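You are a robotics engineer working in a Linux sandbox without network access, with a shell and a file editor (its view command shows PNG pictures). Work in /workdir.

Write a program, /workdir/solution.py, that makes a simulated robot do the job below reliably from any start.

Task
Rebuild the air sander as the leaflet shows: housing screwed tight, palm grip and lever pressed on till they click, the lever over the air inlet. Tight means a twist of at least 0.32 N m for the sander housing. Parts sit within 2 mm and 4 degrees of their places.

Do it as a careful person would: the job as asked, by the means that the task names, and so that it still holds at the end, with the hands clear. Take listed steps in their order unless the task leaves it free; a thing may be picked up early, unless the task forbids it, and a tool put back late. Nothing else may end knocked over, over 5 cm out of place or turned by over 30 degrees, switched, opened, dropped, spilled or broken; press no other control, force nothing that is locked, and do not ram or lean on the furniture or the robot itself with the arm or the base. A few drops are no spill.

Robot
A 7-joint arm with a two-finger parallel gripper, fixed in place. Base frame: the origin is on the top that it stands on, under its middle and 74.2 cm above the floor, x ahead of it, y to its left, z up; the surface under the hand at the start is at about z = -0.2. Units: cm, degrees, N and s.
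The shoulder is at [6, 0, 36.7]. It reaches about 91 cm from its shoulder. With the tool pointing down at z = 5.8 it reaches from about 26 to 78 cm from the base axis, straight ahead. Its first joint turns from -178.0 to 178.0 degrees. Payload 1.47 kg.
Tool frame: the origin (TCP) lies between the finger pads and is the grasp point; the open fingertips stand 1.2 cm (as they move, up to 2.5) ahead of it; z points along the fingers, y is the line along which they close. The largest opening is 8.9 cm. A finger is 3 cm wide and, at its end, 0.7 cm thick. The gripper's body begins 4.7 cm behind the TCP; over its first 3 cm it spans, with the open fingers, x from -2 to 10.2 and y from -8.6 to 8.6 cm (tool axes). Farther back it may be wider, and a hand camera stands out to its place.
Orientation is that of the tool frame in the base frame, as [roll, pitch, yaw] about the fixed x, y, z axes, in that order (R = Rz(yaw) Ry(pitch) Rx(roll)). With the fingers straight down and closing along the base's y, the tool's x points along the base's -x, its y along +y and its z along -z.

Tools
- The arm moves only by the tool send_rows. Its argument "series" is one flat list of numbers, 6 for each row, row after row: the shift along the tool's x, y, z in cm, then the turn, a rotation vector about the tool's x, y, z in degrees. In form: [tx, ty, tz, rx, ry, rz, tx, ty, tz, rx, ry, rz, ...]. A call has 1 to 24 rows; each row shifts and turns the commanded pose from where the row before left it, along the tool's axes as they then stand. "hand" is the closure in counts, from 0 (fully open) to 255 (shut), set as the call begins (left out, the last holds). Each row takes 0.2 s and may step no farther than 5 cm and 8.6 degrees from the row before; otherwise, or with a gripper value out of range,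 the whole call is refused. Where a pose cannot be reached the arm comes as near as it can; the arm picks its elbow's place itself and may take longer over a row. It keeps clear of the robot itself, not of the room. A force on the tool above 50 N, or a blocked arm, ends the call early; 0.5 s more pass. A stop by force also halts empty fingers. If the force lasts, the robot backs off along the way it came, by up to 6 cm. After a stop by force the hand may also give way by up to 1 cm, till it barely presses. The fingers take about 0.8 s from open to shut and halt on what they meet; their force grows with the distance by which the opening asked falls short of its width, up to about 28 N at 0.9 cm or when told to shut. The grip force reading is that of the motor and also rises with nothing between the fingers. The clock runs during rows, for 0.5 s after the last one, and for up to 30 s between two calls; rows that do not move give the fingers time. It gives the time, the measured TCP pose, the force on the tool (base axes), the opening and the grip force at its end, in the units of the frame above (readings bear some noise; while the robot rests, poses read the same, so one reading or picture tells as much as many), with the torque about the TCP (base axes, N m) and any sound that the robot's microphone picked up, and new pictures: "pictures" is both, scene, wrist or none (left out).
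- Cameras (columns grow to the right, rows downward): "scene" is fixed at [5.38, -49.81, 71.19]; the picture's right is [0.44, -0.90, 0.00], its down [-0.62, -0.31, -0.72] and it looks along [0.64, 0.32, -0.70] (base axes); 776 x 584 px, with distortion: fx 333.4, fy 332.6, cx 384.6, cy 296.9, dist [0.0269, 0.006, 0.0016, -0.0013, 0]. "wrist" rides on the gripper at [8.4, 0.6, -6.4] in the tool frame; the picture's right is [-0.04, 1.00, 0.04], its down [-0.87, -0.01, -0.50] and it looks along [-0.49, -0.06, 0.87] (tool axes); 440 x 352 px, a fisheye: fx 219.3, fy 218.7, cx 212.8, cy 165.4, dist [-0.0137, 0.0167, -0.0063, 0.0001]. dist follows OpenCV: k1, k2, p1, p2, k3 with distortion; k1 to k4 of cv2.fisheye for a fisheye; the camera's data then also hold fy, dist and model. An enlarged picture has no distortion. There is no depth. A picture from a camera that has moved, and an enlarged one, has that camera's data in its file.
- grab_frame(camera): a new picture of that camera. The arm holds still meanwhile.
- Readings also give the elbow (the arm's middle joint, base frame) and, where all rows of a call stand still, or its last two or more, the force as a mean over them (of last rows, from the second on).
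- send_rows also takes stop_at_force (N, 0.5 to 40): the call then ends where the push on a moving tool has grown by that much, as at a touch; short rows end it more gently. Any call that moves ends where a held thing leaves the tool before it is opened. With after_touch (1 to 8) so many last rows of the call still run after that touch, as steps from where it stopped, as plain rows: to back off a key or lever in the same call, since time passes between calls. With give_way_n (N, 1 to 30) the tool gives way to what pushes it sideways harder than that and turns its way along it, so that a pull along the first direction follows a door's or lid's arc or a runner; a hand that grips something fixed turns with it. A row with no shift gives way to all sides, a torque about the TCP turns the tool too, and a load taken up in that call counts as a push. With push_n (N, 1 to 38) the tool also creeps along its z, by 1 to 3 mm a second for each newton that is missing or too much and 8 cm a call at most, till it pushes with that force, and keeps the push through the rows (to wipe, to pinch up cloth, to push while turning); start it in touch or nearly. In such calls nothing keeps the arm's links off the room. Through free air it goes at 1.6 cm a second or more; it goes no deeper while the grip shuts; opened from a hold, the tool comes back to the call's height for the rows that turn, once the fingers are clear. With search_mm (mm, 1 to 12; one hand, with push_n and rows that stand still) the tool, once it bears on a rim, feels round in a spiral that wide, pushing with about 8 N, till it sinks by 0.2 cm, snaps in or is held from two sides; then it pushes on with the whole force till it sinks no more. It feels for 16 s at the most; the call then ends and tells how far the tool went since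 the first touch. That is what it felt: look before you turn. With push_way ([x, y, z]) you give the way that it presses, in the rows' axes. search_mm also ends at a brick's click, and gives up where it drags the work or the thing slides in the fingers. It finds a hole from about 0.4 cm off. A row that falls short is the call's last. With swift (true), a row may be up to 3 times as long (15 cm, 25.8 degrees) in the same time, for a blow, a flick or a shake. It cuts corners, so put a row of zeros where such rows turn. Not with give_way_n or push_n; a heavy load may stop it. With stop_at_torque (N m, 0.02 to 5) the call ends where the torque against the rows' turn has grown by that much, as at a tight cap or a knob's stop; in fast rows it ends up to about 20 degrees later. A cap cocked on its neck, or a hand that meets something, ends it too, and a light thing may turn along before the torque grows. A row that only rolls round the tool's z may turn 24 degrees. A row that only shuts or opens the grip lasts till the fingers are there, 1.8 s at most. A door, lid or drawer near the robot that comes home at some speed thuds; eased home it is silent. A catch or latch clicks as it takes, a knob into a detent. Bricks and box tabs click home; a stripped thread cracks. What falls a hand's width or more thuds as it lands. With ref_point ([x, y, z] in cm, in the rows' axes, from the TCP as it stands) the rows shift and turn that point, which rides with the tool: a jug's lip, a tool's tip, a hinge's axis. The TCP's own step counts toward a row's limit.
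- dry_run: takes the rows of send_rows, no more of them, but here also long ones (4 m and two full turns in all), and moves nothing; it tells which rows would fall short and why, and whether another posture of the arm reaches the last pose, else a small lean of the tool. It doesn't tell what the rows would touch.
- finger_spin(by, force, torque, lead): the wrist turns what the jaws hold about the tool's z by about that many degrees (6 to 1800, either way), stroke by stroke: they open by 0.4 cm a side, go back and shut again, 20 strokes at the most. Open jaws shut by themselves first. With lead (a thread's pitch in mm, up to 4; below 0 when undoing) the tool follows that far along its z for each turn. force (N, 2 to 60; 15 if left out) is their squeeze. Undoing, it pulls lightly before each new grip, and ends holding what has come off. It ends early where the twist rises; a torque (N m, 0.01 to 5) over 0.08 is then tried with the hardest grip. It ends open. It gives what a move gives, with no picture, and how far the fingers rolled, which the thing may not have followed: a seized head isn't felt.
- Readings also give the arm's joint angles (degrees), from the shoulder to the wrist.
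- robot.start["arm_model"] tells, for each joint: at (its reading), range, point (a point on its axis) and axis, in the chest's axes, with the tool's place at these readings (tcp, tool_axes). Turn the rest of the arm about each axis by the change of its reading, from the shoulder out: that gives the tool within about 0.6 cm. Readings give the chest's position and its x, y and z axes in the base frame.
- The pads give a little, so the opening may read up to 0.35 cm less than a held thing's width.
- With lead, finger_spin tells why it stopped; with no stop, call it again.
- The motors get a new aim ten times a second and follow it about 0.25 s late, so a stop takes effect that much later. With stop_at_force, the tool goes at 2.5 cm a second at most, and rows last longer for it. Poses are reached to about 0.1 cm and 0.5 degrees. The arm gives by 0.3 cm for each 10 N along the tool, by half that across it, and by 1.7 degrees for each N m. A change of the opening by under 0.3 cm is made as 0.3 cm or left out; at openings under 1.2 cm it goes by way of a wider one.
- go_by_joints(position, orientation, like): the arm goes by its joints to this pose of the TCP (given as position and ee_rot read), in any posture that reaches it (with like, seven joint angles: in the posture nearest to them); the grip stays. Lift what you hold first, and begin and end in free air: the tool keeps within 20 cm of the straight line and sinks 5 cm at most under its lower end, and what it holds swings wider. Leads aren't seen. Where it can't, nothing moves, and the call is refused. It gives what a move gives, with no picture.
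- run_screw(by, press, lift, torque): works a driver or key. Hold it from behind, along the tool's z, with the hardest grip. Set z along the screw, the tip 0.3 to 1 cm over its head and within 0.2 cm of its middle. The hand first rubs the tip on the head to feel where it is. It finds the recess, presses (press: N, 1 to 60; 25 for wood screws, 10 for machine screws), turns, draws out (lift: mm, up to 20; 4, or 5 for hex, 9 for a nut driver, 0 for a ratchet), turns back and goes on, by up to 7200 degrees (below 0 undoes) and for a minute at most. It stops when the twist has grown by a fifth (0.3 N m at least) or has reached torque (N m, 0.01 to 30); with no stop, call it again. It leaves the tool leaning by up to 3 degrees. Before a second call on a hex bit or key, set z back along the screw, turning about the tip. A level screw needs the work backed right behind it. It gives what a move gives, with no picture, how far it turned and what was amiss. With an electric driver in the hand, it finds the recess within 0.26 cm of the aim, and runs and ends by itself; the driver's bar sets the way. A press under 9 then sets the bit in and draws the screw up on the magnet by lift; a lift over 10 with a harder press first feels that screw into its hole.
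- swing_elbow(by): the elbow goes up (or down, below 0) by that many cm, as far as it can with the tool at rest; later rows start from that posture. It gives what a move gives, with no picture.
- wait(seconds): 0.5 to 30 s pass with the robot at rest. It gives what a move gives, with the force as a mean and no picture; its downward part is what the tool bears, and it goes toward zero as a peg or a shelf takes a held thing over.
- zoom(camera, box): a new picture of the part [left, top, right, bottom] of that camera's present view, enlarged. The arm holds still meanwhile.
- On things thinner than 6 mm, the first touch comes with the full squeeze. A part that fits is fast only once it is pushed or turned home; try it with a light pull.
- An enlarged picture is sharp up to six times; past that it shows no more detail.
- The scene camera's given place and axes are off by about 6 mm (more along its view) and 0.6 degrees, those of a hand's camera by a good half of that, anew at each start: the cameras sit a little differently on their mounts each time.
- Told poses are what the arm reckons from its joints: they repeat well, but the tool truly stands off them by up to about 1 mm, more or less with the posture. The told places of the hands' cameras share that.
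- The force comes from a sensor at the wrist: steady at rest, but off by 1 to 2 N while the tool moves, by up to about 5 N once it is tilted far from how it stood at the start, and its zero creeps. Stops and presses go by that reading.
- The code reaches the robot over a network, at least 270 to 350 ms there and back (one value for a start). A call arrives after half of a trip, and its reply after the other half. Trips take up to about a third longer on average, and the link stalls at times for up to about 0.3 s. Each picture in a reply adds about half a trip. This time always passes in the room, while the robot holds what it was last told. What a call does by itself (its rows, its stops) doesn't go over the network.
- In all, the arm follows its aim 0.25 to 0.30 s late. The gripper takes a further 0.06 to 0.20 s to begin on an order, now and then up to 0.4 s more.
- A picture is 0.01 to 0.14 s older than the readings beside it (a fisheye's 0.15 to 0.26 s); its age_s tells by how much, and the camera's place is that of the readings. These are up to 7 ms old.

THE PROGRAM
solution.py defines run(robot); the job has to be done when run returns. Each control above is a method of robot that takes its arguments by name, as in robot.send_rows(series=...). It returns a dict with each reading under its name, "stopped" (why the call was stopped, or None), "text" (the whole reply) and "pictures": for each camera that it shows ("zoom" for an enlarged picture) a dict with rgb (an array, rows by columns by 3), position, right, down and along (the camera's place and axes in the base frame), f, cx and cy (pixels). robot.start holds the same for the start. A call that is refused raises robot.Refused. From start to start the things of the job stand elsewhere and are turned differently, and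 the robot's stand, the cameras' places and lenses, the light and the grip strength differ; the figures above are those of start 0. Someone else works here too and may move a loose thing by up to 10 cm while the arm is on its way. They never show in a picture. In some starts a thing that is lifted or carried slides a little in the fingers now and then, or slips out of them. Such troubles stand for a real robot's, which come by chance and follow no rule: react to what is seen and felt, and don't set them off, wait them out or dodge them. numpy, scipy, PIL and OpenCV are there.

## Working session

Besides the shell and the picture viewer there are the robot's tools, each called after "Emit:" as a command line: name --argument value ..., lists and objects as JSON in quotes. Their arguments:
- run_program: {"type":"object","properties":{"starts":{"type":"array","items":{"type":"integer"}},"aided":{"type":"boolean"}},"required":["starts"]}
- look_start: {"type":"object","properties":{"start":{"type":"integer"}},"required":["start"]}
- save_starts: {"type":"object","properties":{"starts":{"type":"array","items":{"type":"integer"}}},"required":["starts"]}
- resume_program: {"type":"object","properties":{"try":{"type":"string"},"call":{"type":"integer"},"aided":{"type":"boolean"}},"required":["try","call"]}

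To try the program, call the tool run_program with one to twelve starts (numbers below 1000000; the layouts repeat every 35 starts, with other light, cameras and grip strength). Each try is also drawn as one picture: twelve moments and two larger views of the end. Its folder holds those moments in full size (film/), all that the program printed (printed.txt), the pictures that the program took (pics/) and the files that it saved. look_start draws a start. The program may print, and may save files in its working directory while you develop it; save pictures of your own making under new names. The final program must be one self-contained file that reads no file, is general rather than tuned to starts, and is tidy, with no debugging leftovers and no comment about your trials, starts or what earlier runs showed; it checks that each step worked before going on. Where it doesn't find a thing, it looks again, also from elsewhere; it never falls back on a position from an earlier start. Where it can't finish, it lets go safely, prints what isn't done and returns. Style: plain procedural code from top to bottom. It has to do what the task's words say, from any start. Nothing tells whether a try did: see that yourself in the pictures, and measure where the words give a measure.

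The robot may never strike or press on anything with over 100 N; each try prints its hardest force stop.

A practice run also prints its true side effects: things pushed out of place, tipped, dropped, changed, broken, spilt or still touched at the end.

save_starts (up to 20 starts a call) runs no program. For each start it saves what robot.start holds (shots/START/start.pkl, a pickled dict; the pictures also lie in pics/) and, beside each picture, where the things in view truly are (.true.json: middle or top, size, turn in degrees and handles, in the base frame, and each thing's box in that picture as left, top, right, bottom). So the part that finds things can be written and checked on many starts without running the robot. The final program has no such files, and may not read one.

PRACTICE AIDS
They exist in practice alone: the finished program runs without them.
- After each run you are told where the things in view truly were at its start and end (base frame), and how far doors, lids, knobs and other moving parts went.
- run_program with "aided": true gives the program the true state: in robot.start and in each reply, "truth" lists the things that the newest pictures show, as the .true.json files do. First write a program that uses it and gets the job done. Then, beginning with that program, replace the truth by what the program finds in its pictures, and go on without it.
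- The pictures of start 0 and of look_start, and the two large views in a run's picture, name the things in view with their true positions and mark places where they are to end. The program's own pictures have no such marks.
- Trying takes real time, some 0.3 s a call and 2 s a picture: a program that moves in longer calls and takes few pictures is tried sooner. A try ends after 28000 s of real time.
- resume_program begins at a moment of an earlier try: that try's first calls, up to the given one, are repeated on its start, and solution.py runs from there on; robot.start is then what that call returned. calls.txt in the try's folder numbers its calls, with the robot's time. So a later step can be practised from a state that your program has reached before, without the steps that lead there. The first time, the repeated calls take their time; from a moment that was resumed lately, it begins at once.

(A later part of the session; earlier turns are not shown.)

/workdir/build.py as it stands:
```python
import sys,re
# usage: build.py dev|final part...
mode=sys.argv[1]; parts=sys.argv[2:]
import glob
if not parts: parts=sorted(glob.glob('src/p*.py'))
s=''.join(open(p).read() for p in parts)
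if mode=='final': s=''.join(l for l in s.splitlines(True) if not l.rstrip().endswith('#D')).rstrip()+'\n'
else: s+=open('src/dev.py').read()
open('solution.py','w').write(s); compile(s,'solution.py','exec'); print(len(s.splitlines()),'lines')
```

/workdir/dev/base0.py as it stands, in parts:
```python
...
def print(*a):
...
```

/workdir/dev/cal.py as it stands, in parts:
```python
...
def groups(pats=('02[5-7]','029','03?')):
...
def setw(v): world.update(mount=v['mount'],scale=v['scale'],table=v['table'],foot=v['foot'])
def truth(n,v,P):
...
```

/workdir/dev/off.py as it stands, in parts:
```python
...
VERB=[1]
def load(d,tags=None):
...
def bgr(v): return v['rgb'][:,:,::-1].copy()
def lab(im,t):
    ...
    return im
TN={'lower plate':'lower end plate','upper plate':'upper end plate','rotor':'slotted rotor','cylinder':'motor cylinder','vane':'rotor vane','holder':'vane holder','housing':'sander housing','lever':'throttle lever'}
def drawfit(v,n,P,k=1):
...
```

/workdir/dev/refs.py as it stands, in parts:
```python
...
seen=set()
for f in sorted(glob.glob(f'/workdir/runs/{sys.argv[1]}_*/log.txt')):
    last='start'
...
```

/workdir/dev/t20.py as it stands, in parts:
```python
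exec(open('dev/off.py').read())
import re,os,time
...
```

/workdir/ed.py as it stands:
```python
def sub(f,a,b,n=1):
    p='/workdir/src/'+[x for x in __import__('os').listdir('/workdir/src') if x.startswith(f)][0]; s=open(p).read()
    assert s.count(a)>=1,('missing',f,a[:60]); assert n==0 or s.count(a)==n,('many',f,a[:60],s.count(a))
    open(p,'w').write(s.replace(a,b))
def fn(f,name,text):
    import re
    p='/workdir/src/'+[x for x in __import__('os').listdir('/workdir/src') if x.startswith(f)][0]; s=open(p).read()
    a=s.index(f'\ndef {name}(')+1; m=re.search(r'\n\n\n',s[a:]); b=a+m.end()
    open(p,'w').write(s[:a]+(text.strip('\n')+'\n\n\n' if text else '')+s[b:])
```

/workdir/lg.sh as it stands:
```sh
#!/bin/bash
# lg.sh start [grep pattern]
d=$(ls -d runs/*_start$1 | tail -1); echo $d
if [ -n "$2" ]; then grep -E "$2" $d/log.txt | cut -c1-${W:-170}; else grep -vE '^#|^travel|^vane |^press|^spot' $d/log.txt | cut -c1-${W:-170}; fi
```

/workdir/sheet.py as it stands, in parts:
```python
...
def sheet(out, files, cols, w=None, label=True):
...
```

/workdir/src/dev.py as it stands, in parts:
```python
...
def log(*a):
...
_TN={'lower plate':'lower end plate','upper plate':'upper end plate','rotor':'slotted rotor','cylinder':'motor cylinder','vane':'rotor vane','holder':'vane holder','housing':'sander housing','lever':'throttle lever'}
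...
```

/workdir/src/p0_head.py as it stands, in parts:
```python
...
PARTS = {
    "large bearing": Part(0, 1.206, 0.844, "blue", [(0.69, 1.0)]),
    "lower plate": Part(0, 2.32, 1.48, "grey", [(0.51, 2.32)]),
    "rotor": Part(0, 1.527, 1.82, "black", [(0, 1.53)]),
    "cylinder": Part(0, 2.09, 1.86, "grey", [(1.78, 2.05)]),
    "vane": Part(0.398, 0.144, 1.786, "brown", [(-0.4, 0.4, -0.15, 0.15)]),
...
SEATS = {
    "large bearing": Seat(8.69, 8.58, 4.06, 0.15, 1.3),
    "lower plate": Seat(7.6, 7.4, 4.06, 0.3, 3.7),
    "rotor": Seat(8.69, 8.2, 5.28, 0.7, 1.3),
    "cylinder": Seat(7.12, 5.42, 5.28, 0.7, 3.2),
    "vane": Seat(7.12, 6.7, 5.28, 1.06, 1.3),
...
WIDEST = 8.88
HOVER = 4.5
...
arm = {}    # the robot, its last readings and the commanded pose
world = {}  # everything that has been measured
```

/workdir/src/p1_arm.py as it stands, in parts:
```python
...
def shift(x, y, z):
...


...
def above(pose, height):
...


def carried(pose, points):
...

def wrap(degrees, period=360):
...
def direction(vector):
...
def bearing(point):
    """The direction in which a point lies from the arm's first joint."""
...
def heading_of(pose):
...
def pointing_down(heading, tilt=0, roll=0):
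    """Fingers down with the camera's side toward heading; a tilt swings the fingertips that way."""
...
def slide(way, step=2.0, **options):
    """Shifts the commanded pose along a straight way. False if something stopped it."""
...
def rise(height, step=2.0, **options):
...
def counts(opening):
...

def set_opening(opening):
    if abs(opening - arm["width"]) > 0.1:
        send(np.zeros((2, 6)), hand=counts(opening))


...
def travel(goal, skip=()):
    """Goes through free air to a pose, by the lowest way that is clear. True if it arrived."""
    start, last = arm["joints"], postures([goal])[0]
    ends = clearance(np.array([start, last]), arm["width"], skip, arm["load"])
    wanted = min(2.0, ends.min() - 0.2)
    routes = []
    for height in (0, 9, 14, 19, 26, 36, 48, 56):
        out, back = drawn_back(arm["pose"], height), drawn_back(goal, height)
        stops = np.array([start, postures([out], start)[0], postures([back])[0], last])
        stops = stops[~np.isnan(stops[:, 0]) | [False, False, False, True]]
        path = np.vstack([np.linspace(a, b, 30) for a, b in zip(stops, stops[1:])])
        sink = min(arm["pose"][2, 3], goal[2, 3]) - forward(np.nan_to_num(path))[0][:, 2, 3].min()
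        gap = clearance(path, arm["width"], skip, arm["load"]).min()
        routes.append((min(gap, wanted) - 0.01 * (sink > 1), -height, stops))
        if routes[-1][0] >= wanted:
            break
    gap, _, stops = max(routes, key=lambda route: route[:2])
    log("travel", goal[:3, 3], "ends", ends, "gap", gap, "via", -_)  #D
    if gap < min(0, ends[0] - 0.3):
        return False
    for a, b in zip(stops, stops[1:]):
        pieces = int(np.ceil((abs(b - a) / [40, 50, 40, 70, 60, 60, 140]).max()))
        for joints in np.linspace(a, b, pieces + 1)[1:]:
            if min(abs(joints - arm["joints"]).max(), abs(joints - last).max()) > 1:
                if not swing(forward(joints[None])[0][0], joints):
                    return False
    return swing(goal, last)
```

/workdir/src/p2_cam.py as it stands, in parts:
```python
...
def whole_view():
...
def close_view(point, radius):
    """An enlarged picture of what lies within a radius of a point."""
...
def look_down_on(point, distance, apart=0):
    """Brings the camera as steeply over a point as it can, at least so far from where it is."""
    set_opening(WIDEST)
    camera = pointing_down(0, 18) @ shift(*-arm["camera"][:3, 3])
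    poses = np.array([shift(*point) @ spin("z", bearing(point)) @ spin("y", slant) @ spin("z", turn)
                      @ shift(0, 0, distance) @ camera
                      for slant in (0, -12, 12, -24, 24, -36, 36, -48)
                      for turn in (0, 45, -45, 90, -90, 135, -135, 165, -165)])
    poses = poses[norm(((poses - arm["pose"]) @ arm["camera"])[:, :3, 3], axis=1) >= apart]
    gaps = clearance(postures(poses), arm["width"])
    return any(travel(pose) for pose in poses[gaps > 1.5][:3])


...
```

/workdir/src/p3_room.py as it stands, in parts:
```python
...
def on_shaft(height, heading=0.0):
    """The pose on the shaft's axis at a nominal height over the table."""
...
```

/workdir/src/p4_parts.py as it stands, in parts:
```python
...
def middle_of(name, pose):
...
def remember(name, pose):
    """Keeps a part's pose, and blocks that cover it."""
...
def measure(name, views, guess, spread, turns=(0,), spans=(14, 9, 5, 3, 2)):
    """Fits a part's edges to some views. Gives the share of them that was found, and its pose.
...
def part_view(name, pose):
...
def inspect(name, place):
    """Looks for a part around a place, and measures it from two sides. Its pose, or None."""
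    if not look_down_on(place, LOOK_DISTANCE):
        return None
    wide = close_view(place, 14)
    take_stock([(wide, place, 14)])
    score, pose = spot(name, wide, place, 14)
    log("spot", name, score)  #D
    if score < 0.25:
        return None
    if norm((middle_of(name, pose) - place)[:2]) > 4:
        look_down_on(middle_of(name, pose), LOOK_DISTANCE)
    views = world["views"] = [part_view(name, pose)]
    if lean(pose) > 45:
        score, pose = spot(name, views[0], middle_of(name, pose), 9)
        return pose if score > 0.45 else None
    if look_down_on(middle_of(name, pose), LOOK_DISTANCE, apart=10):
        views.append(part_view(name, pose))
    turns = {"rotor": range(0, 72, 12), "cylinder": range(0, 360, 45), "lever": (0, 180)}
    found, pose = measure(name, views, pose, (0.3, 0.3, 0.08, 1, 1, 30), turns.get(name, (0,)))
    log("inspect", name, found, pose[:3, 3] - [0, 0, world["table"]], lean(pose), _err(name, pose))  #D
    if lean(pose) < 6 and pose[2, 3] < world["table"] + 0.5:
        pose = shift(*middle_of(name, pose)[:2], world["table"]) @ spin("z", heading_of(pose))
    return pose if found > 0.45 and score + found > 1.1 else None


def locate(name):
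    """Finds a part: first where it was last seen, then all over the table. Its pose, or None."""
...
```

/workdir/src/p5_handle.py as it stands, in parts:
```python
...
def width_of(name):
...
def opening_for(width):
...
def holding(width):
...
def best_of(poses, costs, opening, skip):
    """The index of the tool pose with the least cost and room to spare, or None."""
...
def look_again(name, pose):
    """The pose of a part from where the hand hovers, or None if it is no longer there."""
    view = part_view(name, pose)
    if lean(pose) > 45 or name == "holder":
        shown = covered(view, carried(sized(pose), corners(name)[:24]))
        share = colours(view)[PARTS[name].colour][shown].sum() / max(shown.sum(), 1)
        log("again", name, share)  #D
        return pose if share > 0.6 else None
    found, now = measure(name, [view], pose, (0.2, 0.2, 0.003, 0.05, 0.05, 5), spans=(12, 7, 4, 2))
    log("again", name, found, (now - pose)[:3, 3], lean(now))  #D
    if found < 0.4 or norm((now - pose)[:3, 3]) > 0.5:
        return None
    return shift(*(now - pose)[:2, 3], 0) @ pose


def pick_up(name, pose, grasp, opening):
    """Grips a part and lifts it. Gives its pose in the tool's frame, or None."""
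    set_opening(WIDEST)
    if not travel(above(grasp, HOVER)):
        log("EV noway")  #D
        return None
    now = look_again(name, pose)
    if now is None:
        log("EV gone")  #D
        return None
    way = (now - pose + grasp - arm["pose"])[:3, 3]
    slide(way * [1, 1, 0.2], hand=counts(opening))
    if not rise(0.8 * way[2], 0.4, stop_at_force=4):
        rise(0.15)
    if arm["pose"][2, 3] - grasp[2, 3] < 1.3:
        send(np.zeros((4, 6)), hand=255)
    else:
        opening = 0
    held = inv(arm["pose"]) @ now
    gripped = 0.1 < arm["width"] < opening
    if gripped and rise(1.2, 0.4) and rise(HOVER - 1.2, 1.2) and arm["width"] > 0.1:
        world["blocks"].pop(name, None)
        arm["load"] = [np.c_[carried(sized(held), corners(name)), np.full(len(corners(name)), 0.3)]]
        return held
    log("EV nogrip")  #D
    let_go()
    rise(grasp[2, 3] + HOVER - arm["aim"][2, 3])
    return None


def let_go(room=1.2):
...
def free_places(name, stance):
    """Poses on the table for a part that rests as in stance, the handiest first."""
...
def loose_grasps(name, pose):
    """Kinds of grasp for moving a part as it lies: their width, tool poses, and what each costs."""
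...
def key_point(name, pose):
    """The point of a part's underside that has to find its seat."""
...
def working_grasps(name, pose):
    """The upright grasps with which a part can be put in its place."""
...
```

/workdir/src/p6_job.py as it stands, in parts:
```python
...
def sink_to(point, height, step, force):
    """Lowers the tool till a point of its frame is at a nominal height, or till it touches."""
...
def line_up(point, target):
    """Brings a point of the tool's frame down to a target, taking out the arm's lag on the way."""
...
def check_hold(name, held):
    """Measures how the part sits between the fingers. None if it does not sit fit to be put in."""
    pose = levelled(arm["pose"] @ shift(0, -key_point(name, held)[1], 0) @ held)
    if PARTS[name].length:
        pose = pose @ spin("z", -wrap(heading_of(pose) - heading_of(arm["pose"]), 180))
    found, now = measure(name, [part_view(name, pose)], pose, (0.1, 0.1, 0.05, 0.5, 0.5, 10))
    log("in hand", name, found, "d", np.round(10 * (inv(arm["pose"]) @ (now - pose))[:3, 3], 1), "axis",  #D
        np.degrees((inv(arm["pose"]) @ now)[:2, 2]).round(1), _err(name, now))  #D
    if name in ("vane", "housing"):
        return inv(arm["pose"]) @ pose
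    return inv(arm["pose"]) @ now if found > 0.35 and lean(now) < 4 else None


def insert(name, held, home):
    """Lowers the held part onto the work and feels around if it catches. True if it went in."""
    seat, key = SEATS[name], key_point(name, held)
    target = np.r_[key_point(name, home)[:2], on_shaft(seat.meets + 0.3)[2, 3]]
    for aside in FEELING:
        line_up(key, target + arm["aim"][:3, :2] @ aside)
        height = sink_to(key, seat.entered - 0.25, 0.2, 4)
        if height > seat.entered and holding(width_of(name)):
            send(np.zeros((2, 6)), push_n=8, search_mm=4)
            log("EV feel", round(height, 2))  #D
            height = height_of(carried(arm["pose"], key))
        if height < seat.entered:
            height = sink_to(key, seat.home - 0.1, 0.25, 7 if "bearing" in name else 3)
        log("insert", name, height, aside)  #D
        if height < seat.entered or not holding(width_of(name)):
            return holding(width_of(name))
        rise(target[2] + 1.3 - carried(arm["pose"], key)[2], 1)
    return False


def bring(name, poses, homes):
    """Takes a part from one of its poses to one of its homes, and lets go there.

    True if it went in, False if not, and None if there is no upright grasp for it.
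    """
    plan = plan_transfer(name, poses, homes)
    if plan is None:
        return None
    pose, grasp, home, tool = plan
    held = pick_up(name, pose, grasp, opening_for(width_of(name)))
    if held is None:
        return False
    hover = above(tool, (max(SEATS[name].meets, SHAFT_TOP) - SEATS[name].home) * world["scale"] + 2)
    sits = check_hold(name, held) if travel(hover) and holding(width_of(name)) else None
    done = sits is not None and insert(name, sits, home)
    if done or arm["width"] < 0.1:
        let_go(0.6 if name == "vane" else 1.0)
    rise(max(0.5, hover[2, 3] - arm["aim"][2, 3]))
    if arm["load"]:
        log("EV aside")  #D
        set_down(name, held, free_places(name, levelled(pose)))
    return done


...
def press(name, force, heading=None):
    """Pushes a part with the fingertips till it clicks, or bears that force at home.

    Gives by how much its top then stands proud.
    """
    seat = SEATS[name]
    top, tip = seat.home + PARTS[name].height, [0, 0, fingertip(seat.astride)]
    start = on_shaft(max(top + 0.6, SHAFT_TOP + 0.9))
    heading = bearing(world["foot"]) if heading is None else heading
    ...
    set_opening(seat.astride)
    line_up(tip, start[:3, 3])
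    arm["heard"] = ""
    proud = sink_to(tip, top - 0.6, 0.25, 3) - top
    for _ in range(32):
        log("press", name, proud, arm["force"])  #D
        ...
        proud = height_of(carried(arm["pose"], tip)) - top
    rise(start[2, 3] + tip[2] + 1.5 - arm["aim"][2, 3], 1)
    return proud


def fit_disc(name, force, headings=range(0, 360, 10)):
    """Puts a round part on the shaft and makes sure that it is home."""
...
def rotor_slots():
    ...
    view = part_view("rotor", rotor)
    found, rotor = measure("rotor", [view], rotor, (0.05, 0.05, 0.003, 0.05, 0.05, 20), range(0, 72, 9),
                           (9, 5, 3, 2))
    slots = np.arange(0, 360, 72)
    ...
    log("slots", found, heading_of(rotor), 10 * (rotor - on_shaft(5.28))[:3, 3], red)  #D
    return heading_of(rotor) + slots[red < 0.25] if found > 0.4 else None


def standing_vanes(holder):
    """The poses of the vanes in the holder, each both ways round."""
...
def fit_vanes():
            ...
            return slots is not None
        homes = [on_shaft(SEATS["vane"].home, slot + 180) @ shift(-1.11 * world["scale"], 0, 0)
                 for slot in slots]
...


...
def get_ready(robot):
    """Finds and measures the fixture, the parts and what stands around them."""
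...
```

```bash
cd /workdir && cat > dev/t32.py <<'E'
exec(open('dev/cal.py').read())
G=groups(('032',)); VERB[0]=0
R=[]
for g in G['rotor']:
    if g['who']!='rotor_slots': continue
    v=g['views'][0]; setw(v); t=truth('rotor',v,v['P0'])
    f,P=measure('rotor',[v],on_shaft(5.28),(0.05,0.05,0.003,0.05,0.05,20),range(0,72,6),(7,4,3,2))
    R.append((int(v['d'][-3:]),f,wrap(heading_of(P)-t['yaw'],72) if t else np.nan,heading_of(P)%72))
R=np.array(R)
for s in np.unique(R[:,0]): r=R[R[:,0]==s]; print(int(s),r[:,1].round(2),r[:,2].round(1),r[:,3].round(1))
R=[]
for g in G['vane']:
    if g['who']!='look_again': continue
    v=g['views'][0]; setw(v)
    f,P=measure('vane',[v],v['guess'],(0.2, 0.2, 0.003, 0.05, 0.05, 5), spans=(12, 7, 4, 2))
    f2,_=measure('vane',[v],v['guess']@shift(0,1.4,0),(0.2, 0.2, 0.003, 0.05, 0.05, 5), spans=(12, 7, 4, 2))
    t=truth('vane',v,P)
    R.append((f,f2,*(10*(inv(P)[:3,:3]@(middle_of('vane',P)-t['centre']))[:2])))
print(np.percentile(R,[0,10,50,90,100],axis=0).round(2))
for g in G['housing']:
    if g['who']!='inlet_heading': continue
    v=g['views'][0]; setw(v)
    f,P=measure('housing',[v],v['P0'],(0.05, 0.05, 0.01, 0.1, 0.1, 5),[0],(6,4,2)); print(round(f,2),end=' ')
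print()
for n in G:
    F=[]
    for g in G[n]:
        if g['who']!='look_again': continue
        v=g['views'][0]; setw(v)
        F.append(measure(n,[v],v['guess'],(0.2, 0.2, 0.003, 0.05, 0.05, 5), spans=(12, 7, 4, 2))[0])
    print(n,np.sort(F).round(2)[:14])
E
python3 dev/t32.py
```

```text
221 [0.9  0.93 0.86 0.85 0.85 0.85] [-0.1  0.2  0.3  0.1 -0.   0. ] [4.9 5.2 4.3 5.1 6.  6. ]
222 [0.76 0.83 0.81 0.85 0.9  0.88 0.85] [-0.1 -0.1  0.  -0.3 -0.2  0.3 -0.4] [70.9 47.9 48.  48.7 48.8 48.3 48.6]
223 [0.9  0.92 0.85 0.94 0.86 0.91] [-0.3 -0.3  0.4 -0.4  0.3  0.1] [23.7 23.7 24.4 16.6 16.3 17.1]
224 [0.8  0.83 0.79 0.77 0.79 0.77 0.81 0.79 0.75 0.74 0.74 0.76 0.77 0.81 0.75 0.76] [-0.1  0.1  0.1  0.1 -0.1  0.   0.   0.   0.   0.1  0.2  0.   0.   0.   0.1  0. ] [20.9 21.1 21.1 21.1 20.9 21.  21.  21.  21.  21.1 21.2 21.  21.  21.  21.1 21. ]
225 [0.84 0.94 0.85 0.85 0.9  0.87] [ 0.2 -0.4 -0.3 -0.4 -0.6 -0.5] [4.2 4.6 6.7 6.6 6.4 6.5]
226 [0.79 0.81 0.81 0.84 0.82 0.85 0.84] [0.3 0.  0.2 0.2 0.2 0.3 0.3] [10.3  2.   2.2  2.2  2.2  2.3  2.3]
227 [0.86 0.82 0.87 0.86 0.88 0.8  0.94] [ 0.2 -0.2 -0.1 -0.3 -0.2  0.2  0.4] [71.2 18.8 19.9 19.7 19.8 14.2 12.4]
228 [0.81 0.88 0.88 0.86 0.87 0.83 0.84] [-0.   0.1  0.3 -0.4 -0.4 -0.4 -0.5] [10.  10.1 10.3 10.6 10.6 10.6 10.5]
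229 [0.85 0.85 0.88 0.89 0.9  0.83 0.85] [-0.3  0.6  0.1 -0.1 -0.1  0.3  0.4] [1.7 1.6 1.1 1.9 1.9 2.3 3.4]
230 [0.8  0.8  0.75 0.89 0.86 0.88 0.81] [ 0.3 -0.4 -0.5 -0.1  0.2  0.3 -0. ] [4.3 4.6 4.5 4.9 5.2 5.3 5. ]
231 [0.79 0.81 0.71 0.86 0.85 0.75 0.75 0.84] [0.  0.  0.2 0.6 0.5 0.2 0.2 0.2] [62.  62.  56.2 59.6 59.5 59.2 59.2 59.2]
232 [0.77 0.86 0.83 0.89 0.88 0.89] [0.5 0.3 0.  0.1 0.5 0.2] [20.5 20.3 13.  12.1 11.5 12.2]
[[ 0.75  0.   -1.69 -1.13]
 [ 0.86  0.   -1.15 -0.69]
 [ 0.97  0.01 -0.31 -0.1 ]
 [ 1.    0.24  0.51  0.54]
 [ 1.    0.36  1.25  0.93]]
0.67 0.67 0.67 0.66 0.66 0.67 0.67 0.67 0.67 
large bearing [1. 1. 1. 1. 1. 1. 1. 1. 1. 1. 1. 1. 1.]
lower plate [0.82 0.85 0.9  0.93 0.94 0.94 0.95 0.97 0.97 0.97 0.98 0.98 0.98 1.  ]
rotor [0.04 0.04 0.08 0.08 0.11 0.11 0.12 0.15 0.44 0.46 0.85 0.85 0.86 0.86]
cylinder [0.   0.73 0.77 0.78 0.8  0.86 0.87 0.89 0.89 0.91 0.95 0.95 0.97]
holder []
vane [0.75 0.79 0.82 0.83 0.85 0.85 0.87 0.89 0.89 0.9  0.9  0.9  0.9  0.9 ]
upper plate [0.96 0.96 0.96 0.96 0.97 0.97 0.97 0.98 0.98]
small bearing [1. 1. 1. 1. 1. 1. 1. 1. 1. 1.]
housing [0.71 0.79 0.8  0.8  0.8  0.81 0.81 0.83 0.89]
palm grip [0.02 0.72 0.86 0.92 0.99 0.99 0.99 0.99 0.99 1.   1.   1.   1.   1.  ]
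lever [0.01 0.02 0.68 0.87 0.87 0.87 0.89 0.89 0.9  0.93 0.93 0.98 0.99 0.99]
```

```bash
cd /workdir && python3 dev/sum.py 027 | cut -c1-420; python3 dev/sum.py 032 | cut -c1-520
```

```text
210 L0 Not done: housing |LB i =-0.01|LEP nogrip i =0.01|R i =0.02|C mv20 aside aside aside i =-0.00|V i i i i mv0 i|UEP i =0.01|SB i =-0.01|H
211 L1 Not done: putting the vane holder back |LB i =-0.03|LEP i =-0.01|R i =-0.02|C i =-0.02|V i i mv10 i i i|UEP i =-0.03|SB i =0.01|H i =-0.04 0.490|PG mv10 i =-0.04  snap|L i++++++ =-0.06  snap|PTVHB mv0 mv0 mv0
213 L3 The sander is rebuilt. REF#2 REF#3 REF#4 REF#5 REF#6 REF#7 REF#8|LB i =-0.01|LEP i =0.01|R i =-0.01|C i =-0.01|V i i i i i|UEP i =-0.01|SB i =0.03|H i =0.03 0.450|PG i SLIP#624 =-0.04  snap|L mv20 i++++ =-0.00  snap|PTVHB
214 L4 Not done: housing |LB mv30 i =-0.00|LEP i =0.01|R i =0.00|C i =-0.00|V i i i i mv0 i|UEP i =-0.01|SB i =0.02|H s s s s s
215 L5 Not done: finding the fixture |FTF
216 L6 The sander is rebuilt. |LB i =-0.02|LEP i =0.02|R i =-0.01|C i =-0.01|V i i i i i|UEP i =-0.02|SB i =0.02|H i =0.01 0.470|PG mv30 i =-0.15  snap|L i++++++ =-0.00  snap|PTVHB
217 L7 The sander is rebuilt. |LB i =-0.03|LEP i =-0.01|R i =-0.02|C i =-0.03|V s s s s s s s s s s s s s s s s s s s REF#308 REF#309 REF#310 s REF#312 REF#313 REF#314 s i i i i i|UEP i =-0.01|SB mv20 i =0.00|H mv10 mv0 i =0.00 0.500|PG i =-0.01  snap|L mv10 i++++++++++ aside i++ =-0.04  snap|PTVHB
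218 L8 Not done: finding the fixture |FTF
219 L9 Not done: housing |LB i =-0.00|LEP i++ =0.02|R i++ =-0.00|C i =0.01|V i i+ i i mv0 i|UEP mv10 i =-0.03|SB mv20 i =0.01|H REF#558 REF#559 REF#560 REF#579 REF#580 REF#581 REF#600 REF#601 REF#602 REF#621 REF#622 REF#623 REF#642 REF#643 REF#644 REF#663 REF#664 REF#665 REF#684 REF#685 REF#686 REF#705 REF#706 REF#707
220 L10 The sander is rebuilt. |LB i =-0.01|LEP mv30 gone i =0.03|R SLIP#212 nogrip i =-0.01|C mv40 i =0.01|V i i i i i|UEP i =-0.03|SB i =0.03|H i =0.00 0.490|PG i =-0.01  snap|L i++++++++++ aside i++++++++++ aside i++++++ =-0.02  snap|PTVHB
221 L11 Not done: vanes |LB i =0.01|LEP i =0.02|R i =0.00|C i =-0.01|V i i i i SLIP#383
222 L12 The sander is rebuilt. |LB i =-0.03|LEP i =0.01|R mv17 SLIP#191 SLIP#211 feel 8.730 i feel 8.700+ feel 8.700+ feel 8.670+ feel 8.660+ aside feel 8.690 i feel 8.450+ feel 8.450+ feel 8.440+ feel 8.440+ aside feel 8.760 i feel 8.740+ feel 8.740+ feel 8.740+ feel 8.700+ aside feel 8.720 i feel 8.730+ feel 8.710+ feel 8.710+ =-0.57 s s s s REF#458 REF#460 REF#462 s s s s s s s s s s s s s s gone aside feel 8.770 i feel 8.700+ feel 8.670+ feel 8.520+ SLIP#613 feel 8.280+ SLIP#615 aside mv0 gone s i =-0.01|C i =-
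223 L13 The sander is rebuilt. |LB i =-0.01|LEP i =-0.01|R mv40 i =-0.02|C i =-0.01|V i i feel 7.010 i i i|UEP i =-0.01|SB i SLIP#502 =0.04|H mv0 i =0.01 0.490|PG i =-0.00  snap|L s s s mv30 nogrip i =-0.01  snap|PTVHB
224 L14 Not done: vanes |LB i =-0.00|LEP i =0.04|R i =-0.00|C i =-0.01|V noway noway noway noway noway noway noway noway noway noway noway noway noway noway noway noway
225 L15 The sander is rebuilt. |LB i =-0.01|LEP i =0.02|R mv10 i =0.01|C gone i =-0.03|V i i i i i|UEP i =0.02|SB i SLIP#508 =0.06|H mv0 i =0.03 0.450|PG i =-0.01  snap|L mv20 feel 10.790 i =-0.01  snap|PTVHB
226 L16 Not done: lever |LB i =-0.06|LEP i =-0.01|R i =-0.03|C i =-0.04|V feel 7.040 i i i mv0 i i|UEP i =-0.03|SB i SLIP#491 =-0.00|H i =-0.04 0.450|PG i SLIP#636 =-0.04  snap|L noway noway noway noway noway noway noway noway
227 L17 Not done: vanes |LB i =0.02|LEP mv10 i =0.04|R i =0.00|C i =0.00|V feel 7.030 i feel 7.010+ feel 6.970+ feel 6.980+ feel 7.040 i i mv10 feel 7.070 i feel 6.970+ feel 6.970+ feel 6.940+ feel 6.880+ aside i
228 L18 The sander is rebuilt. |LB i =-0.01|LEP i =0.00|R i =-0.01|C i =-0.01|V i i i i mv0 i|UEP i =-0.02|SB i F50#493 =0.01|H mv30 i =-0.00 0.490|PG mv23 i =0.01  snap|L mv10 feel 10.830 i =-0.02  snap|PTVHB mv0
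229 L19 The sander is rebuilt. |LB i =-0.02|LEP SLIP#151 aside i =0.02|R i =-0.01|C i =-0.01|V i i i mv0 i i|UEP i =-0.03|SB i =0.01|H i =-0.01 0.490|PG mv30 i =-0.01  snap|L mv10 feel 10.840 i =-0.01  snap|PTVHB mv0
230 L20 The sander is rebuilt. |LB i =0.00|LEP i =0.03|R mv10 i =-0.02|C i =-0.01|V i i i i mv0 i|UEP i =-0.01|SB mv30 i SLIP#529 =0.04|H mv0 i =-0.01 0.450|PG gone i SLIP#715 =-0.01  snap|L mv10 feel 10.830 i =-0.03|PTVHB mv0
231 L21 Not done: lever |LB i =-0.03|LEP i =0.01|R mv20 feel 8.530 i =-0.02|C i =-0.01|V i feel 6.990 i feel 7.060 i SLIP#363 nogrip i mv0 i|UEP i =-0.03|SB i =0.01|H REF#555 REF#558 i =-0.02 0.490|PG i =-0.05  snap|L mv10 SLIP#741 mv135 SLIP#763 nogrip mv40 noway mv40 noway mv40 noway mv40 noway mv40 noway
232 L22 The sander is rebuilt. |LB mv40 i =-0.06|LEP i =-0.00|R mv30 i =-0.02|C i =-0.02|V i feel 7.050 i i i i|UEP i =-0.04|SB i =-0.02|H mv60 i =-0.00 0.480|PG mv13 i =-0.00  snap|L mv10 gone mv0 i =-0.02  snap|PTVHB
```

```bash
cd /workdir && for d in runs/02[5-9]* runs/03*; do [ -f $d/log.txt ] && grep -n -B2 "left the tool" $d/log.txt | awk -v d=$d '{print substr(d,6), $0}' | grep -B2 "w 0\.[0-9]* .*left the tool" | cut -c1-230; done | head -70
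```

```text
027_start220 308-#210 329.3 send [26.4, 18.57, 3.11] F [-0.5, 0.6, 0.6] Tz 0.020 w 3.360 {'hand': 255} 
027_start220 309-#211 330.8 send [26.43, 18.6, 4.31] F [-0.3, 0.0, -0.3] Tz 0.000 w 3.360  
027_start220 310:#212 332.4 send [26.43, 18.54, 7.6] F [-0.2, 0.5, 0.0] Tz 0.000 w 0.000  stopped in row 3: the held thing left the tool; the commanded pose is now the measured one
032_start221 549-travel [42.547 35.423 13.571] ends [2.297 1.706] gap 1.506 via 14
032_start221 550-#382 625.4 go_b [29.7, 30.04, 13.42] F [0.6, -0.2, 0.8] Tz 0.010 w 0.290 [ 51   6   1 147   0  27 -89] 
032_start221 551:#383 627.7 go_b [32.43, 31.48, 13.58] F [0.7, -0.6, 0.7] Tz 0.010 w 0.000 [ 53  10  -3 141   1  29 -42] heard: thud | stopped: the held thing left the tool; the commanded pose is now the measured one
032_start222 273-#189 310.6 go_b [29.69, 5.13, 6.42] F [0.0, -0.1, -0.7] Tz 0.010 w 3.170 [-12   8  16 166 -79  11 146] 
032_start222 274-#190 312.1 go_b [34.04, 6.23, 6.4] F [-0.1, 0.1, -0.7] Tz 0.020 w 3.170 [  8  11  -1 160 -62  11 133] 
032_start222 275:#191 314.9 send [34.04, 6.2, 3.85] F [0.2, 0.0, 0.1] Tz 0.010 w 0.000 {'stop_at_force': 3} stopped in row 11: the held thing left the tool; the commanded pose is now the measured one
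--
032_start222 300-#210 349.8 send [33.84, 6.39, 6.83] F [0.2, 0.2, -0.6] Tz 0.010 w 3.170  
032_start222 301-travel [45.883 27.386 13.276] ends [3.816 1.67 ] gap 1.470 via 14
032_start222 302:#211 351.6 go_b [37.16, 7.17, 13.12] F [0.1, 0.0, 0.1] Tz 0.010 w 0.000 [ 12  -3   1 160   0  23  -5] heard: thud | stopped: the held thing left the tool; the commanded pose is now the measured one
--
032_start222 878-lined up [ 0.234 -0.588 -0.391]
032_start222 879-#612 1362.4 send [45.84, 27.54, 10.83] F [-0.6, -1.0, 0.2] Tz 0.000 w 3.530 {'stop_at_force': 4} stopped in row 6: TOUCH
032_start222 880:#613 1366.5 send [45.65, 27.11, 10.42] F [0.8, -1.3, 0.4] Tz -0.010 w 0.720 {'push_n': 8, 'search_mm': 4} the tool went since the first touch: [-0.17, -0.42, -0.41] | stopped in row 2: the held thing left the tool
--
032_start222 882-#614 1367.8 send [45.65, 27.11, 10.42] F [0.5, -0.9, 0.3] Tz -0.020 w 0.720 {'stop_at_force': 3} stopped in row 2: TOUCH
032_start222 883-insert rotor 7.886 (0, -0.08)
032_start222 884:#615 1369.0 send [45.54, 27.1, 13.29] F [-0.1, -1.0, 0.1] Tz 0.000 w 0.000  stopped in row 2: the held thing left the tool; the commanded pose is now the measured one
032_start231 526-#361 576.6 send [68.82, 31.98, 3.74] F [0.0, 0.0, 0.3] Tz 0.010 w 0.320 {'hand': 255} 
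032_start231 527-#362 578.0 send [68.84, 31.99, 4.92] F [-0.2, -0.1, 0.2] Tz 0.000 w 0.320  
032_start231 528:#363 579.1 send [68.75, 31.95, 5.65] F [-0.4, 0.3, -0.3] Tz 0.000 w 0.000  stopped in row 1: the held thing left the tool; the commanded pose is now the measured one
--
032_start231 1048-travel [46.428 20.448 16.366] ends [3.824 1.048] gap 0.848 via 19
032_start231 1049-#740 1228.6 go_b [37.68, 4.57, 18.81] F [0.0, -0.3, 0.5] Tz 0.010 w 1.590 [  8 -14   1 158   0  37 -81] 
032_start231 1050:#741 1231.9 go_b [42.62, 11.16, 19.37] F [0.3, -0.1, -0.3] Tz 0.000 w 0.000 [ 12  -3   5 145   1  38  36] heard: thud | stopped: the held thing left the tool; the commanded pose is now the measured one
--
032_start231 1078-#761 1263.8 send [45.19, 9.43, 2.96] F [-1.5, -2.9, 4.8] Tz 0.340 w 1.880 {'hand': 255} 
032_start231 1079-#762 1265.2 send [45.03, 9.41, 3.93] F [-2.6, -2.9, -0.2] Tz 0.280 w 1.770  
032_start231 1080:#763 1266.8 send [45.23, 9.59, 7.35] F [0.5, -0.3, 0.4] Tz 0.030 w 0.000  stopped in row 3: the held thing left the tool; the commanded pose is now the measured one
```

```bash
cd /workdir && cat > dev/t33.py <<'E'
exec(open('dev/off.py').read())
import os
for d in sorted(glob.glob(f'runs/{sys.argv[1]}_*')):
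    L=load(os.path.basename(d),['vanes']); V=[v for v in L if any(f[1]=='rotor_slots' for f in v.get('fits',[]))]
    if not V: continue
    T=V[-1]['truth']; r=[t for t in T if t['name']=='slotted rotor'][0]; c=[t for t in T if t['name']=='motor cylinder'][0]
    o=[]
    for t in T:
        if t['name']=='rotor vane':
            e=np.subtract(t['centre'],r['centre']); o.append('%.2f@%d'%(norm(e[:2])/world['scale'],wrap(direction(e)-c['yaw'])))
    print(d[-3:],'%.2f'%world['scale'],o)
print([t for t in T if t['name']=='rotor vane'][0])
E
python3 dev/t33.py 032; python3 dev/t33.py 027 | head -9; W=200 ./lg.sh 228 '^#(48[6-9]|49[0-5]) '; python3 - <<'E'
import json,glob
j=json.load(open(sorted(glob.glob('/workdir/shots/*/pics/*scene*.true.json'))[0]))
print(type(j)); 
for t in (j if isinstance(j,list) else j.get('things',j))[:30]: print(str(t)[:200])
E
```

```text
221 1.00 ['1.06@126', '1.08@-163', '1.08@51', '1.11@-89']
222 1.03 ['1.17@-59', '1.08@-134', '1.05@15', '1.29@84', '1.17@157']
223 1.00 ['1.14@167', '1.14@99', '1.31@-122', '1.10@25', '1.05@-48']
224 1.00 []
225 1.01 ['1.21@98', '1.05@-49', '1.16@-121', '1.07@20', '1.21@169']
226 1.05 ['1.18@150', '1.15@79', '1.11@-135', '1.11@4', '1.30@-68']
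227 1.03 ['1.17@-49', '1.14@165', '1.40@20', '1.31@93']
228 1.10 ['1.20@52', '1.02@-18', '1.16@-164', '1.02@-92', '1.19@128']
229 1.08 ['1.20@-179', '1.17@-107', '1.08@-29', '1.11@42', '1.17@109']
230 1.04 ['1.06@-56', '1.16@159', '1.16@-127', '1.12@87', '1.08@17']
231 1.09 ['1.15@-150', '1.12@138', '1.11@-80', '1.11@62', '1.16@-13']
232 1.03 ['1.17@81', '1.13@153', '1.18@8', '1.09@-136', '1.07@-62']
{'name': 'rotor vane', 'centre': [34.4, 44.1, 6.2], 'size': [0.8, 0.3, 1.9], 'yaw': -131.0, 'tilt': 0, 'foot_top_z': [5.3, 7.2]}
210 1.02 ['1.11@-143', '1.10@71', '1.09@-2', '1.15@141', '1.06@-76']
211 1.07 ['1.13@-11', '1.13@-81', '1.06@-150', '1.07@58', '1.05@137']
213 1.07 ['1.16@-151', '1.22@-80', '1.17@132', '1.22@-8', '1.20@65']
214 1.05 ['1.05@17', '1.09@-125', '1.11@166', '1.11@-53', '1.11@87']
216 1.05 ['1.28@75', '1.02@145', '1.19@5', '1.14@-60', '1.06@-135']
217 1.03 ['1.14@114', '1.05@-28', '1.23@-103', '1.11@42', '1.17@-175']
219 1.02 ['1.10@-66', '1.26@-131', '0.99@81', '1.10@7', '1.15@157']
220 1.09 ['1.10@159', '1.10@-135', '1.10@86', '1.07@-64', '1.07@14']
{'name': 'rotor vane', 'centre': [39.9, 43.3, 6.6], 'size': [0.9, 0.3, 2.0], 'yaw': -160.0, 'tilt': 0, 'foot_top_z': [5.6, 7.6]}
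runs/032_start228
#486 791.9 send [41.96, 38.56, 11.82] F [-4.2, -3.6, 13.5] Tz 0.020 w 1.320  
#487 793.4 send [41.95, 38.56, 11.8] F [-4.0, -4.6, 17.8] Tz 0.020 w 1.320  
#488 794.8 send [41.92, 38.55, 11.59] F [-3.9, -3.6, 18.3] Tz 0.030 w 1.320  
#489 796.3 send [41.9, 38.53, 11.45] F [-3.8, -3.7, 20.5] Tz 0.020 w 1.320  
#490 797.8 send [41.92, 38.54, 11.18] F [-4.0, -3.4, 20.6] Tz 0.020 w 1.320  
#491 799.2 send [41.93, 38.53, 11.17] F [-4.7, -5.0, 26.6] Tz 0.020 w 1.370  
#492 801.3 send [41.92, 38.57, 11.15] F [-5.1, -5.6, 31.2] Tz 0.010 w 1.390  
#493 802.1 send [41.81, 38.57, 11.2] F [-0.1, 0.4, 0.0] Tz 0.020 w 1.270   | stopped in row 1: the force on the tool passed its limit at 50 N (the readings are from after the stop); the commanded pose
#494 804.2 send [41.9, 38.57, 11.17] F [0.2, 0.4, 0.0] Tz 0.020 w 8.880 {'hand': 0} 
#495 806.6 go_b [44.77, 55.34, 21.08] F [0.1, 0.5, 0.0] Tz 0.020 w 8.880 [54 35  1 94 -1 33  0] 
<class 'dict'>
{'name': 'large bearing', 'centre': [41.4, -14.1, 0.2], 'size': [2.5, 2.5, 0.9], 'yaw': 55.0, 'tilt': 0, 'foot_top_z': [-0.2, 0.6], 'box': [318, 359, 328, 369]}
{'name': 'lower end plate', 'centre': [57.4, -1.3, 0.5], 'size': [4.7, 4.7, 1.5], 'yaw': 33.0, 'tilt': 0, 'foot_top_z': [-0.2, 1.3], 'box': [308, 299, 325, 314]}
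{'name': 'slotted rotor', 'centre': [58.3, -21.7, 0.7], 'size': [3.1, 3.1, 1.9], 'yaw': -159.0, 'tilt': 0, 'foot_top_z': [-0.2, 1.6], 'box': [375, 320, 386, 333]}
{'name': 'motor cylinder', 'centre': [23.9, 4.6, 0.7], 'size': [4.3, 4.3, 1.9], 'yaw': 123.0, 'tilt': 0, 'foot_top_z': [-0.2, 1.7], 'box': [201, 380, 224, 401]}
{'name': 'rotor vane', 'centre': [26.9, -7.9, 1.1], 'size': [0.8, 0.3, 1.8], 'yaw': 93.0, 'tilt': 0, 'foot_top_z': [0.1, 2.0]}
{'name': 'rotor vane', 'centre': [29.7, -8.1, 1.1], 'size': [0.8, 0.3, 1.8], 'yaw': -94.0, 'tilt': 0, 'foot_top_z': [0.1, 2.0]}
{'name': 'upper end plate', 'centre': [50.8, -3.8, 0.4], 'size': [4.7, 4.7, 1.2], 'yaw': 165.0, 'tilt': 0, 'foot_top_z': [-0.2, 1.0], 'box': [302, 317, 319, 332]}
{'name': 'small bearing', 'centre': [55.0, -26.3, 0.2], 'size': [2.1, 2.1, 0.9], 'yaw': 3.0, 'tilt': 0, 'foot_top_z': [-0.2, 0.6], 'box': [386, 339, 394, 346]}
{'name': 'sander housing', 'centre': [78.3, 1.1, 1.8], 'size': [8.8, 5.5, 7.7], 'yaw': -5.0, 'tilt': 90, 'foot_top_z': [-2.4, 6.1], 'box': [329, 250, 356, 271]}
{'name': 'palm grip', 'centre': [43.9, -37.5, 0.4], 'size': [5.5, 5.5, 1.2], 'yaw': -58.0, 'tilt': 0, 'foot_top_z': [-0.2, 1.0], 'box': [401, 381, 425, 405]}
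{'name': 'throttle lever', 'centre': [69.5, -21.7, 0.3], 'size': [7.2, 1.5, 1.0], 'yaw': 37.0, 'tilt': 0, 'foot_top_z': [-0.2, 0.8], 'box': [393, 294, 402, 312]}
{'name': 'vane holder', 'centre': [32.6, -8.3, 0.3], 'size': [15.1, 4.2, 1.0], 'yaw': -4.0, 'tilt': 0, 'foot_top_z': [-0.2, 0.8], 'box': [251, 356, 309, 414]}
{'name': 'leaflet', 'centre': [69.7, 19.1, 12.4], 'size': [39.9, 18.3, 25.2], 'yaw': -6.0, 'tilt': 0, 'foot_top_z': [-0.2, 25.0], 'box': [196, 166, 345, 312]}
```

```bash
cd /workdir && python3 - <<'E'
from ed import *
sub('p1','if gap < min(0, ends[0] - 0.3):','if gap < min(-0.1, ends[0] - 0.3):')
sub('p5','''    set_opening(WIDEST)
    if not travel(above(grasp, HOVER)):''','''    set_opening(opening)
    if not travel(above(grasp, HOVER), [name]):''')
sub('p5','slide(way * [1, 1, 0.2], hand=counts(opening))','slide(way * [1, 1, 0.2])')
sub('p5','if found < 0.4 or','if found < 0.55 or')
sub('p4','found > 0.45 and score + found > 1.1','found > 0.52 and score + found > 1.25')
sub('p6','''range(0, 72, 9),
                           (9, 5, 3, 2))''','''range(0, 72, 6),
                           (7, 4, 3, 2))''')
sub('p6','if found > 0.4 else None\n\n\ndef standing','if found > 0.55 else None\n\n\ndef standing')
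sub('p6','found > 0.35 and lean','found > 0.42 and lean')
sub('p6','if height > seat.entered and holding(width_of(name)):','if height > seat.entered and name != "vane" and holding(width_of(name)):')
sub('p6','''    if done or arm["width"] < 0.1:
''','''    if done and name == "vane":
        slide(0.12 * home[:3, 0], 0.06)  # to the root of its slot
    if done or arm["width"] < 0.1:
''')
sub('p6','shift(-1.11 * world','shift(-1.16 * world')
sub('p6','''    line_up(tip, start[:3, 3])
    arm["heard"] = ""
    proud = sink_to(tip, top - 0.6, 0.25, 3) - top
''','''    line_up(tip, start[:3, 3])
    unloaded = arm["aim"]
    proud = sink_to(tip, top - 0.6, 0.25, 3) - top
''')
sub('p6','''    rise(start[2, 3] + tip[2] + 1.5 - arm["aim"][2, 3], 1)
''','''    slide([*(unloaded - arm["aim"])[:2, 3], (arm["pose"] - arm["aim"])[2, 3] + 0.2], 0.5)
    rise(unloaded[2, 3] + 1.5 - arm["aim"][2, 3], 1)
''')
sub('p6','''    seat, key = SEATS[name], key_point(name, held)
''','''    seat, key, arm["heard"] = SEATS[name], key_point(name, held), ""
''')
E
grep -n "pic" runs/032_start221/log.txt | tail -8; grep -n -A14 '^#211 ' runs/032_start222/log.txt | grep pic;  grep -A200 '^#741 ' runs/032_start231/log.txt | grep -E 'pic|inspect' | head -14; grep -A60 '^#151 ' runs/032_start229/log.txt | cut -c1-160| head -5
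```

```text
532:#370 pic 70 zoom vanes
536:#373 pic 71 zoom vanes
542:#376 pic 72 zoom vanes
558:#389 pic 73 zoom vanes
563:#392 pic 74 zoom vanes
565:#393 pic 75 zoom vanes
569:#396 pic 76 zoom vanes
575:#399 pic 77 zoom final
309-#217 pic 42 zoom rotor
314-#220 pic 43 zoom rotor
#748 pic 121 zoom lever
#751 pic 122 zoom lever
#754 pic 123 zoom lever
inspect lever 0.998 [43.453 10.804 -0.093] 0.204 TRUE err [0.5 0.  0.2] yaw 0 tilt 0
#758 pic 124 zoom lever
#770 pic 125 zoom lever
#771 pic 126 zoom lever
#774 pic 127 zoom lever
inspect lever 0.996 [44.643 10.488 -0.094] 0.446 TRUE err [ 0.5 -0.1  0.2] yaw -0 tilt 0
#777 pic 128 zoom lever
#778 pic 129 zoom lever
#781 pic 130 zoom lever
inspect lever 0.997 [44.643 10.462 -0.091] 0.267 TRUE err [ 0.5 -0.4  0.2] yaw -0 tilt 0
#784 pic 131 zoom lever
#151 236.9 go_b [51.18, 21.16, 13.55] F [-0.1, -0.3, 0.1] Tz 0.000 w 2.040 [ 24  22   1 123  -1  34  -6] stopped: the held thing left the tool; the commanded po
#152 238.0 send [51.19, 21.16, 14.09] F [-0.2, -0.4, 0.1] Tz 0.000 w 0.000  
EV aside
#153 240.3 send [51.19, 21.16, 14.07] F [-0.2, -0.3, 0.0] Tz 0.010 w 1.200 {'hand': 221} 
#154 242.2 send [51.18, 21.2, 20.87] F [0.3, -0.3, 0.1] Tz -0.010 w 1.200  
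```

```bash
cd /workdir && python3 - <<'E'
from ed import *
sub('p5','travel(above(grasp, HOVER), [name])','travel(above(grasp, HOVER))')
exec(open('dev/off.py').read())
ims=[]
L=load('032_start221'); ims+=[lab(bgr(L[i]),i) for i in (74,77)]
L=load('032_start222'); ims+=[lab(bgr(L[i]),i) for i in (42,43,44)]
L=load('032_start231'); ims+=[lab(bgr(L[i]),i) for i in (121,122,124)]
sheet('v/a.png',ims,4,400)
E
```

```text
(no output)
```

View /workdir/v/a.png

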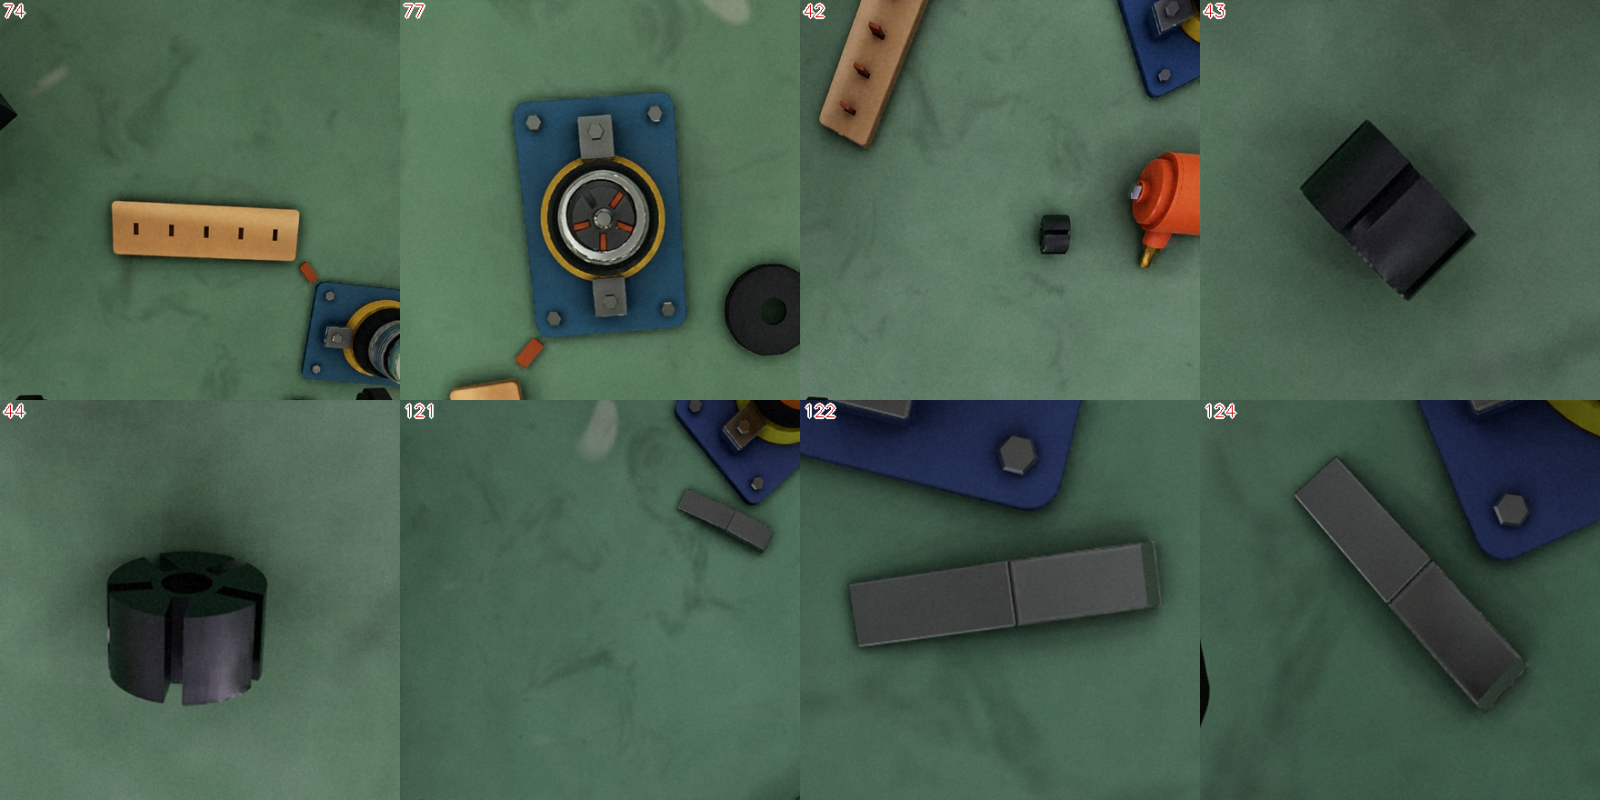

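```bash
cd /workdir && cat > src/x_drop.py <<'E'
def _true(name, near=None):
    T=[t for t in arm.get('truth') or [] if t['name']==_TN.get(name,name)]
    if name=='vane':
        H=world['parts']['holder']
        T=[t for t in T if all(norm(np.subtract(t['centre'],c))>.4 for c in _old) and not (t['tilt']<8 and abs(carried(inv(H),t['centre'])[1])<.5)]
    return T[0] if T else None
_old=[]
def _shots(name,place):
    arm['tag']='drop '+name
    place=np.r_[place[:2],world['table']+1]
    look_down_on(place,30); close_view(place,14); t=_true(name)
    if t is None: look_down_on(place,46); whole_view(); t=_true(name)
    log('EV DROP',name,None if t is None else (t['tilt'],round(t['centre'][2]-world['table'],1),round(norm((t['centre']-place)[:2]),1),round(norm((t['centre']-world['foot'])[:2]),1)))
    if t is None: return None
    c=np.array(t['centre']); 
    if name=='vane': _old.append(c)
    arm['tag']='fallen '+name
    P=shift(*c-[0,0,PARTS[name].height/2])
    for apart in (0,14,14):
        if look_down_on(c,28,apart): part_view(name,P)
    if name!='vane': remember(name,P)
    return t
def _drop(name,rng,tilted):
    if name=='vane':
        holder=locate('holder'); poses=standing_vanes(holder) if holder is not None else []
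        if not poses: return
        G=np.array([working_grasps('vane',p)[0] for p in poses]); b=best_of(G,abs(wrap(heading_of(G)-bearing(G[:,:3,3]))),1.5,['holder'])
        if b is None: return
        held=pick_up(name,poses[b],G[b],1.5)
    else:
        pose=locate(name)
        if pose is None: return
        w,G,C=next(loose_grasps(name,pose)); b=best_of(G,C,opening_for(w),[name])
        if b is None: return
        held=pick_up(name,pose,G[b],opening_for(w))
    if held is None: return
    a,f=arm['pose'][:3,3].copy(),world['foot']; u=rng.random()
    if tilted:
        p=free_places(name,shift(*a[:2],world['table']))[0][:3,3]
        travel(shift(*p[:2],world['table']+rng.uniform(14,18))@pointing_down(bearing(p),rng.choice([85,100,110,120]))) or travel(shift(*p[:2],world['table']+14)@pointing_down(bearing(p),85))
        let_go()
    elif u<.2 and name=='vane': let_go()
    elif u<.6:
        travel(shift(*f[:2]+rng.normal(0,.1,2)+(name=='vane')*rng.normal(0,1,2),world['table']+14)@pointing_down(bearing(f))@shift(rng.choice([0,1.5,3]),0,0)); let_go()
    else:
        s=rng.uniform(.3,.8); p=a+(f-a)*s
        travel(shift(*p[:2],world['table']+14)@pointing_down(bearing(p))); d=(f-a)*[1,1,0]
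        slide(d/norm(d)*6,1.5,hand=counts(arm['width']+1.2)); arm['load']=[]
    return _shots(name,arm['pose'][:3,3])
def run(robot):
    rng=np.random.default_rng(int(abs(robot.start['position'][0]*1000+robot.start['position'][1]*100)))
    arm['tag']='finding'
    if not get_ready(robot): return
    names=['large bearing','lower plate','rotor','cylinder','upper plate','small bearing','palm grip','lever']
    if rng.random()<.5:
        arm['tag']='build'
        fit_disc("large bearing", 28); fit_disc("lower plate", -5); fit_disc("rotor", -5, bearing(world["foot"]) + np.arange(36, 360, 72)); fit_disc("cylinder", -5)
        names=names[4:]
    for _ in range(5): _drop('vane',rng,False)
    ok=[]
    for n in names:
        t=_drop(n,rng,False)
        if t and t['tilt']<3 and t['centre'][2]-world['table']<1.1: ok.append(n)
    for n in ok: _drop(n,rng,True)
E
python3 build.py dev src/p*.py src/x_drop.py
```

```text
1563 lines
```

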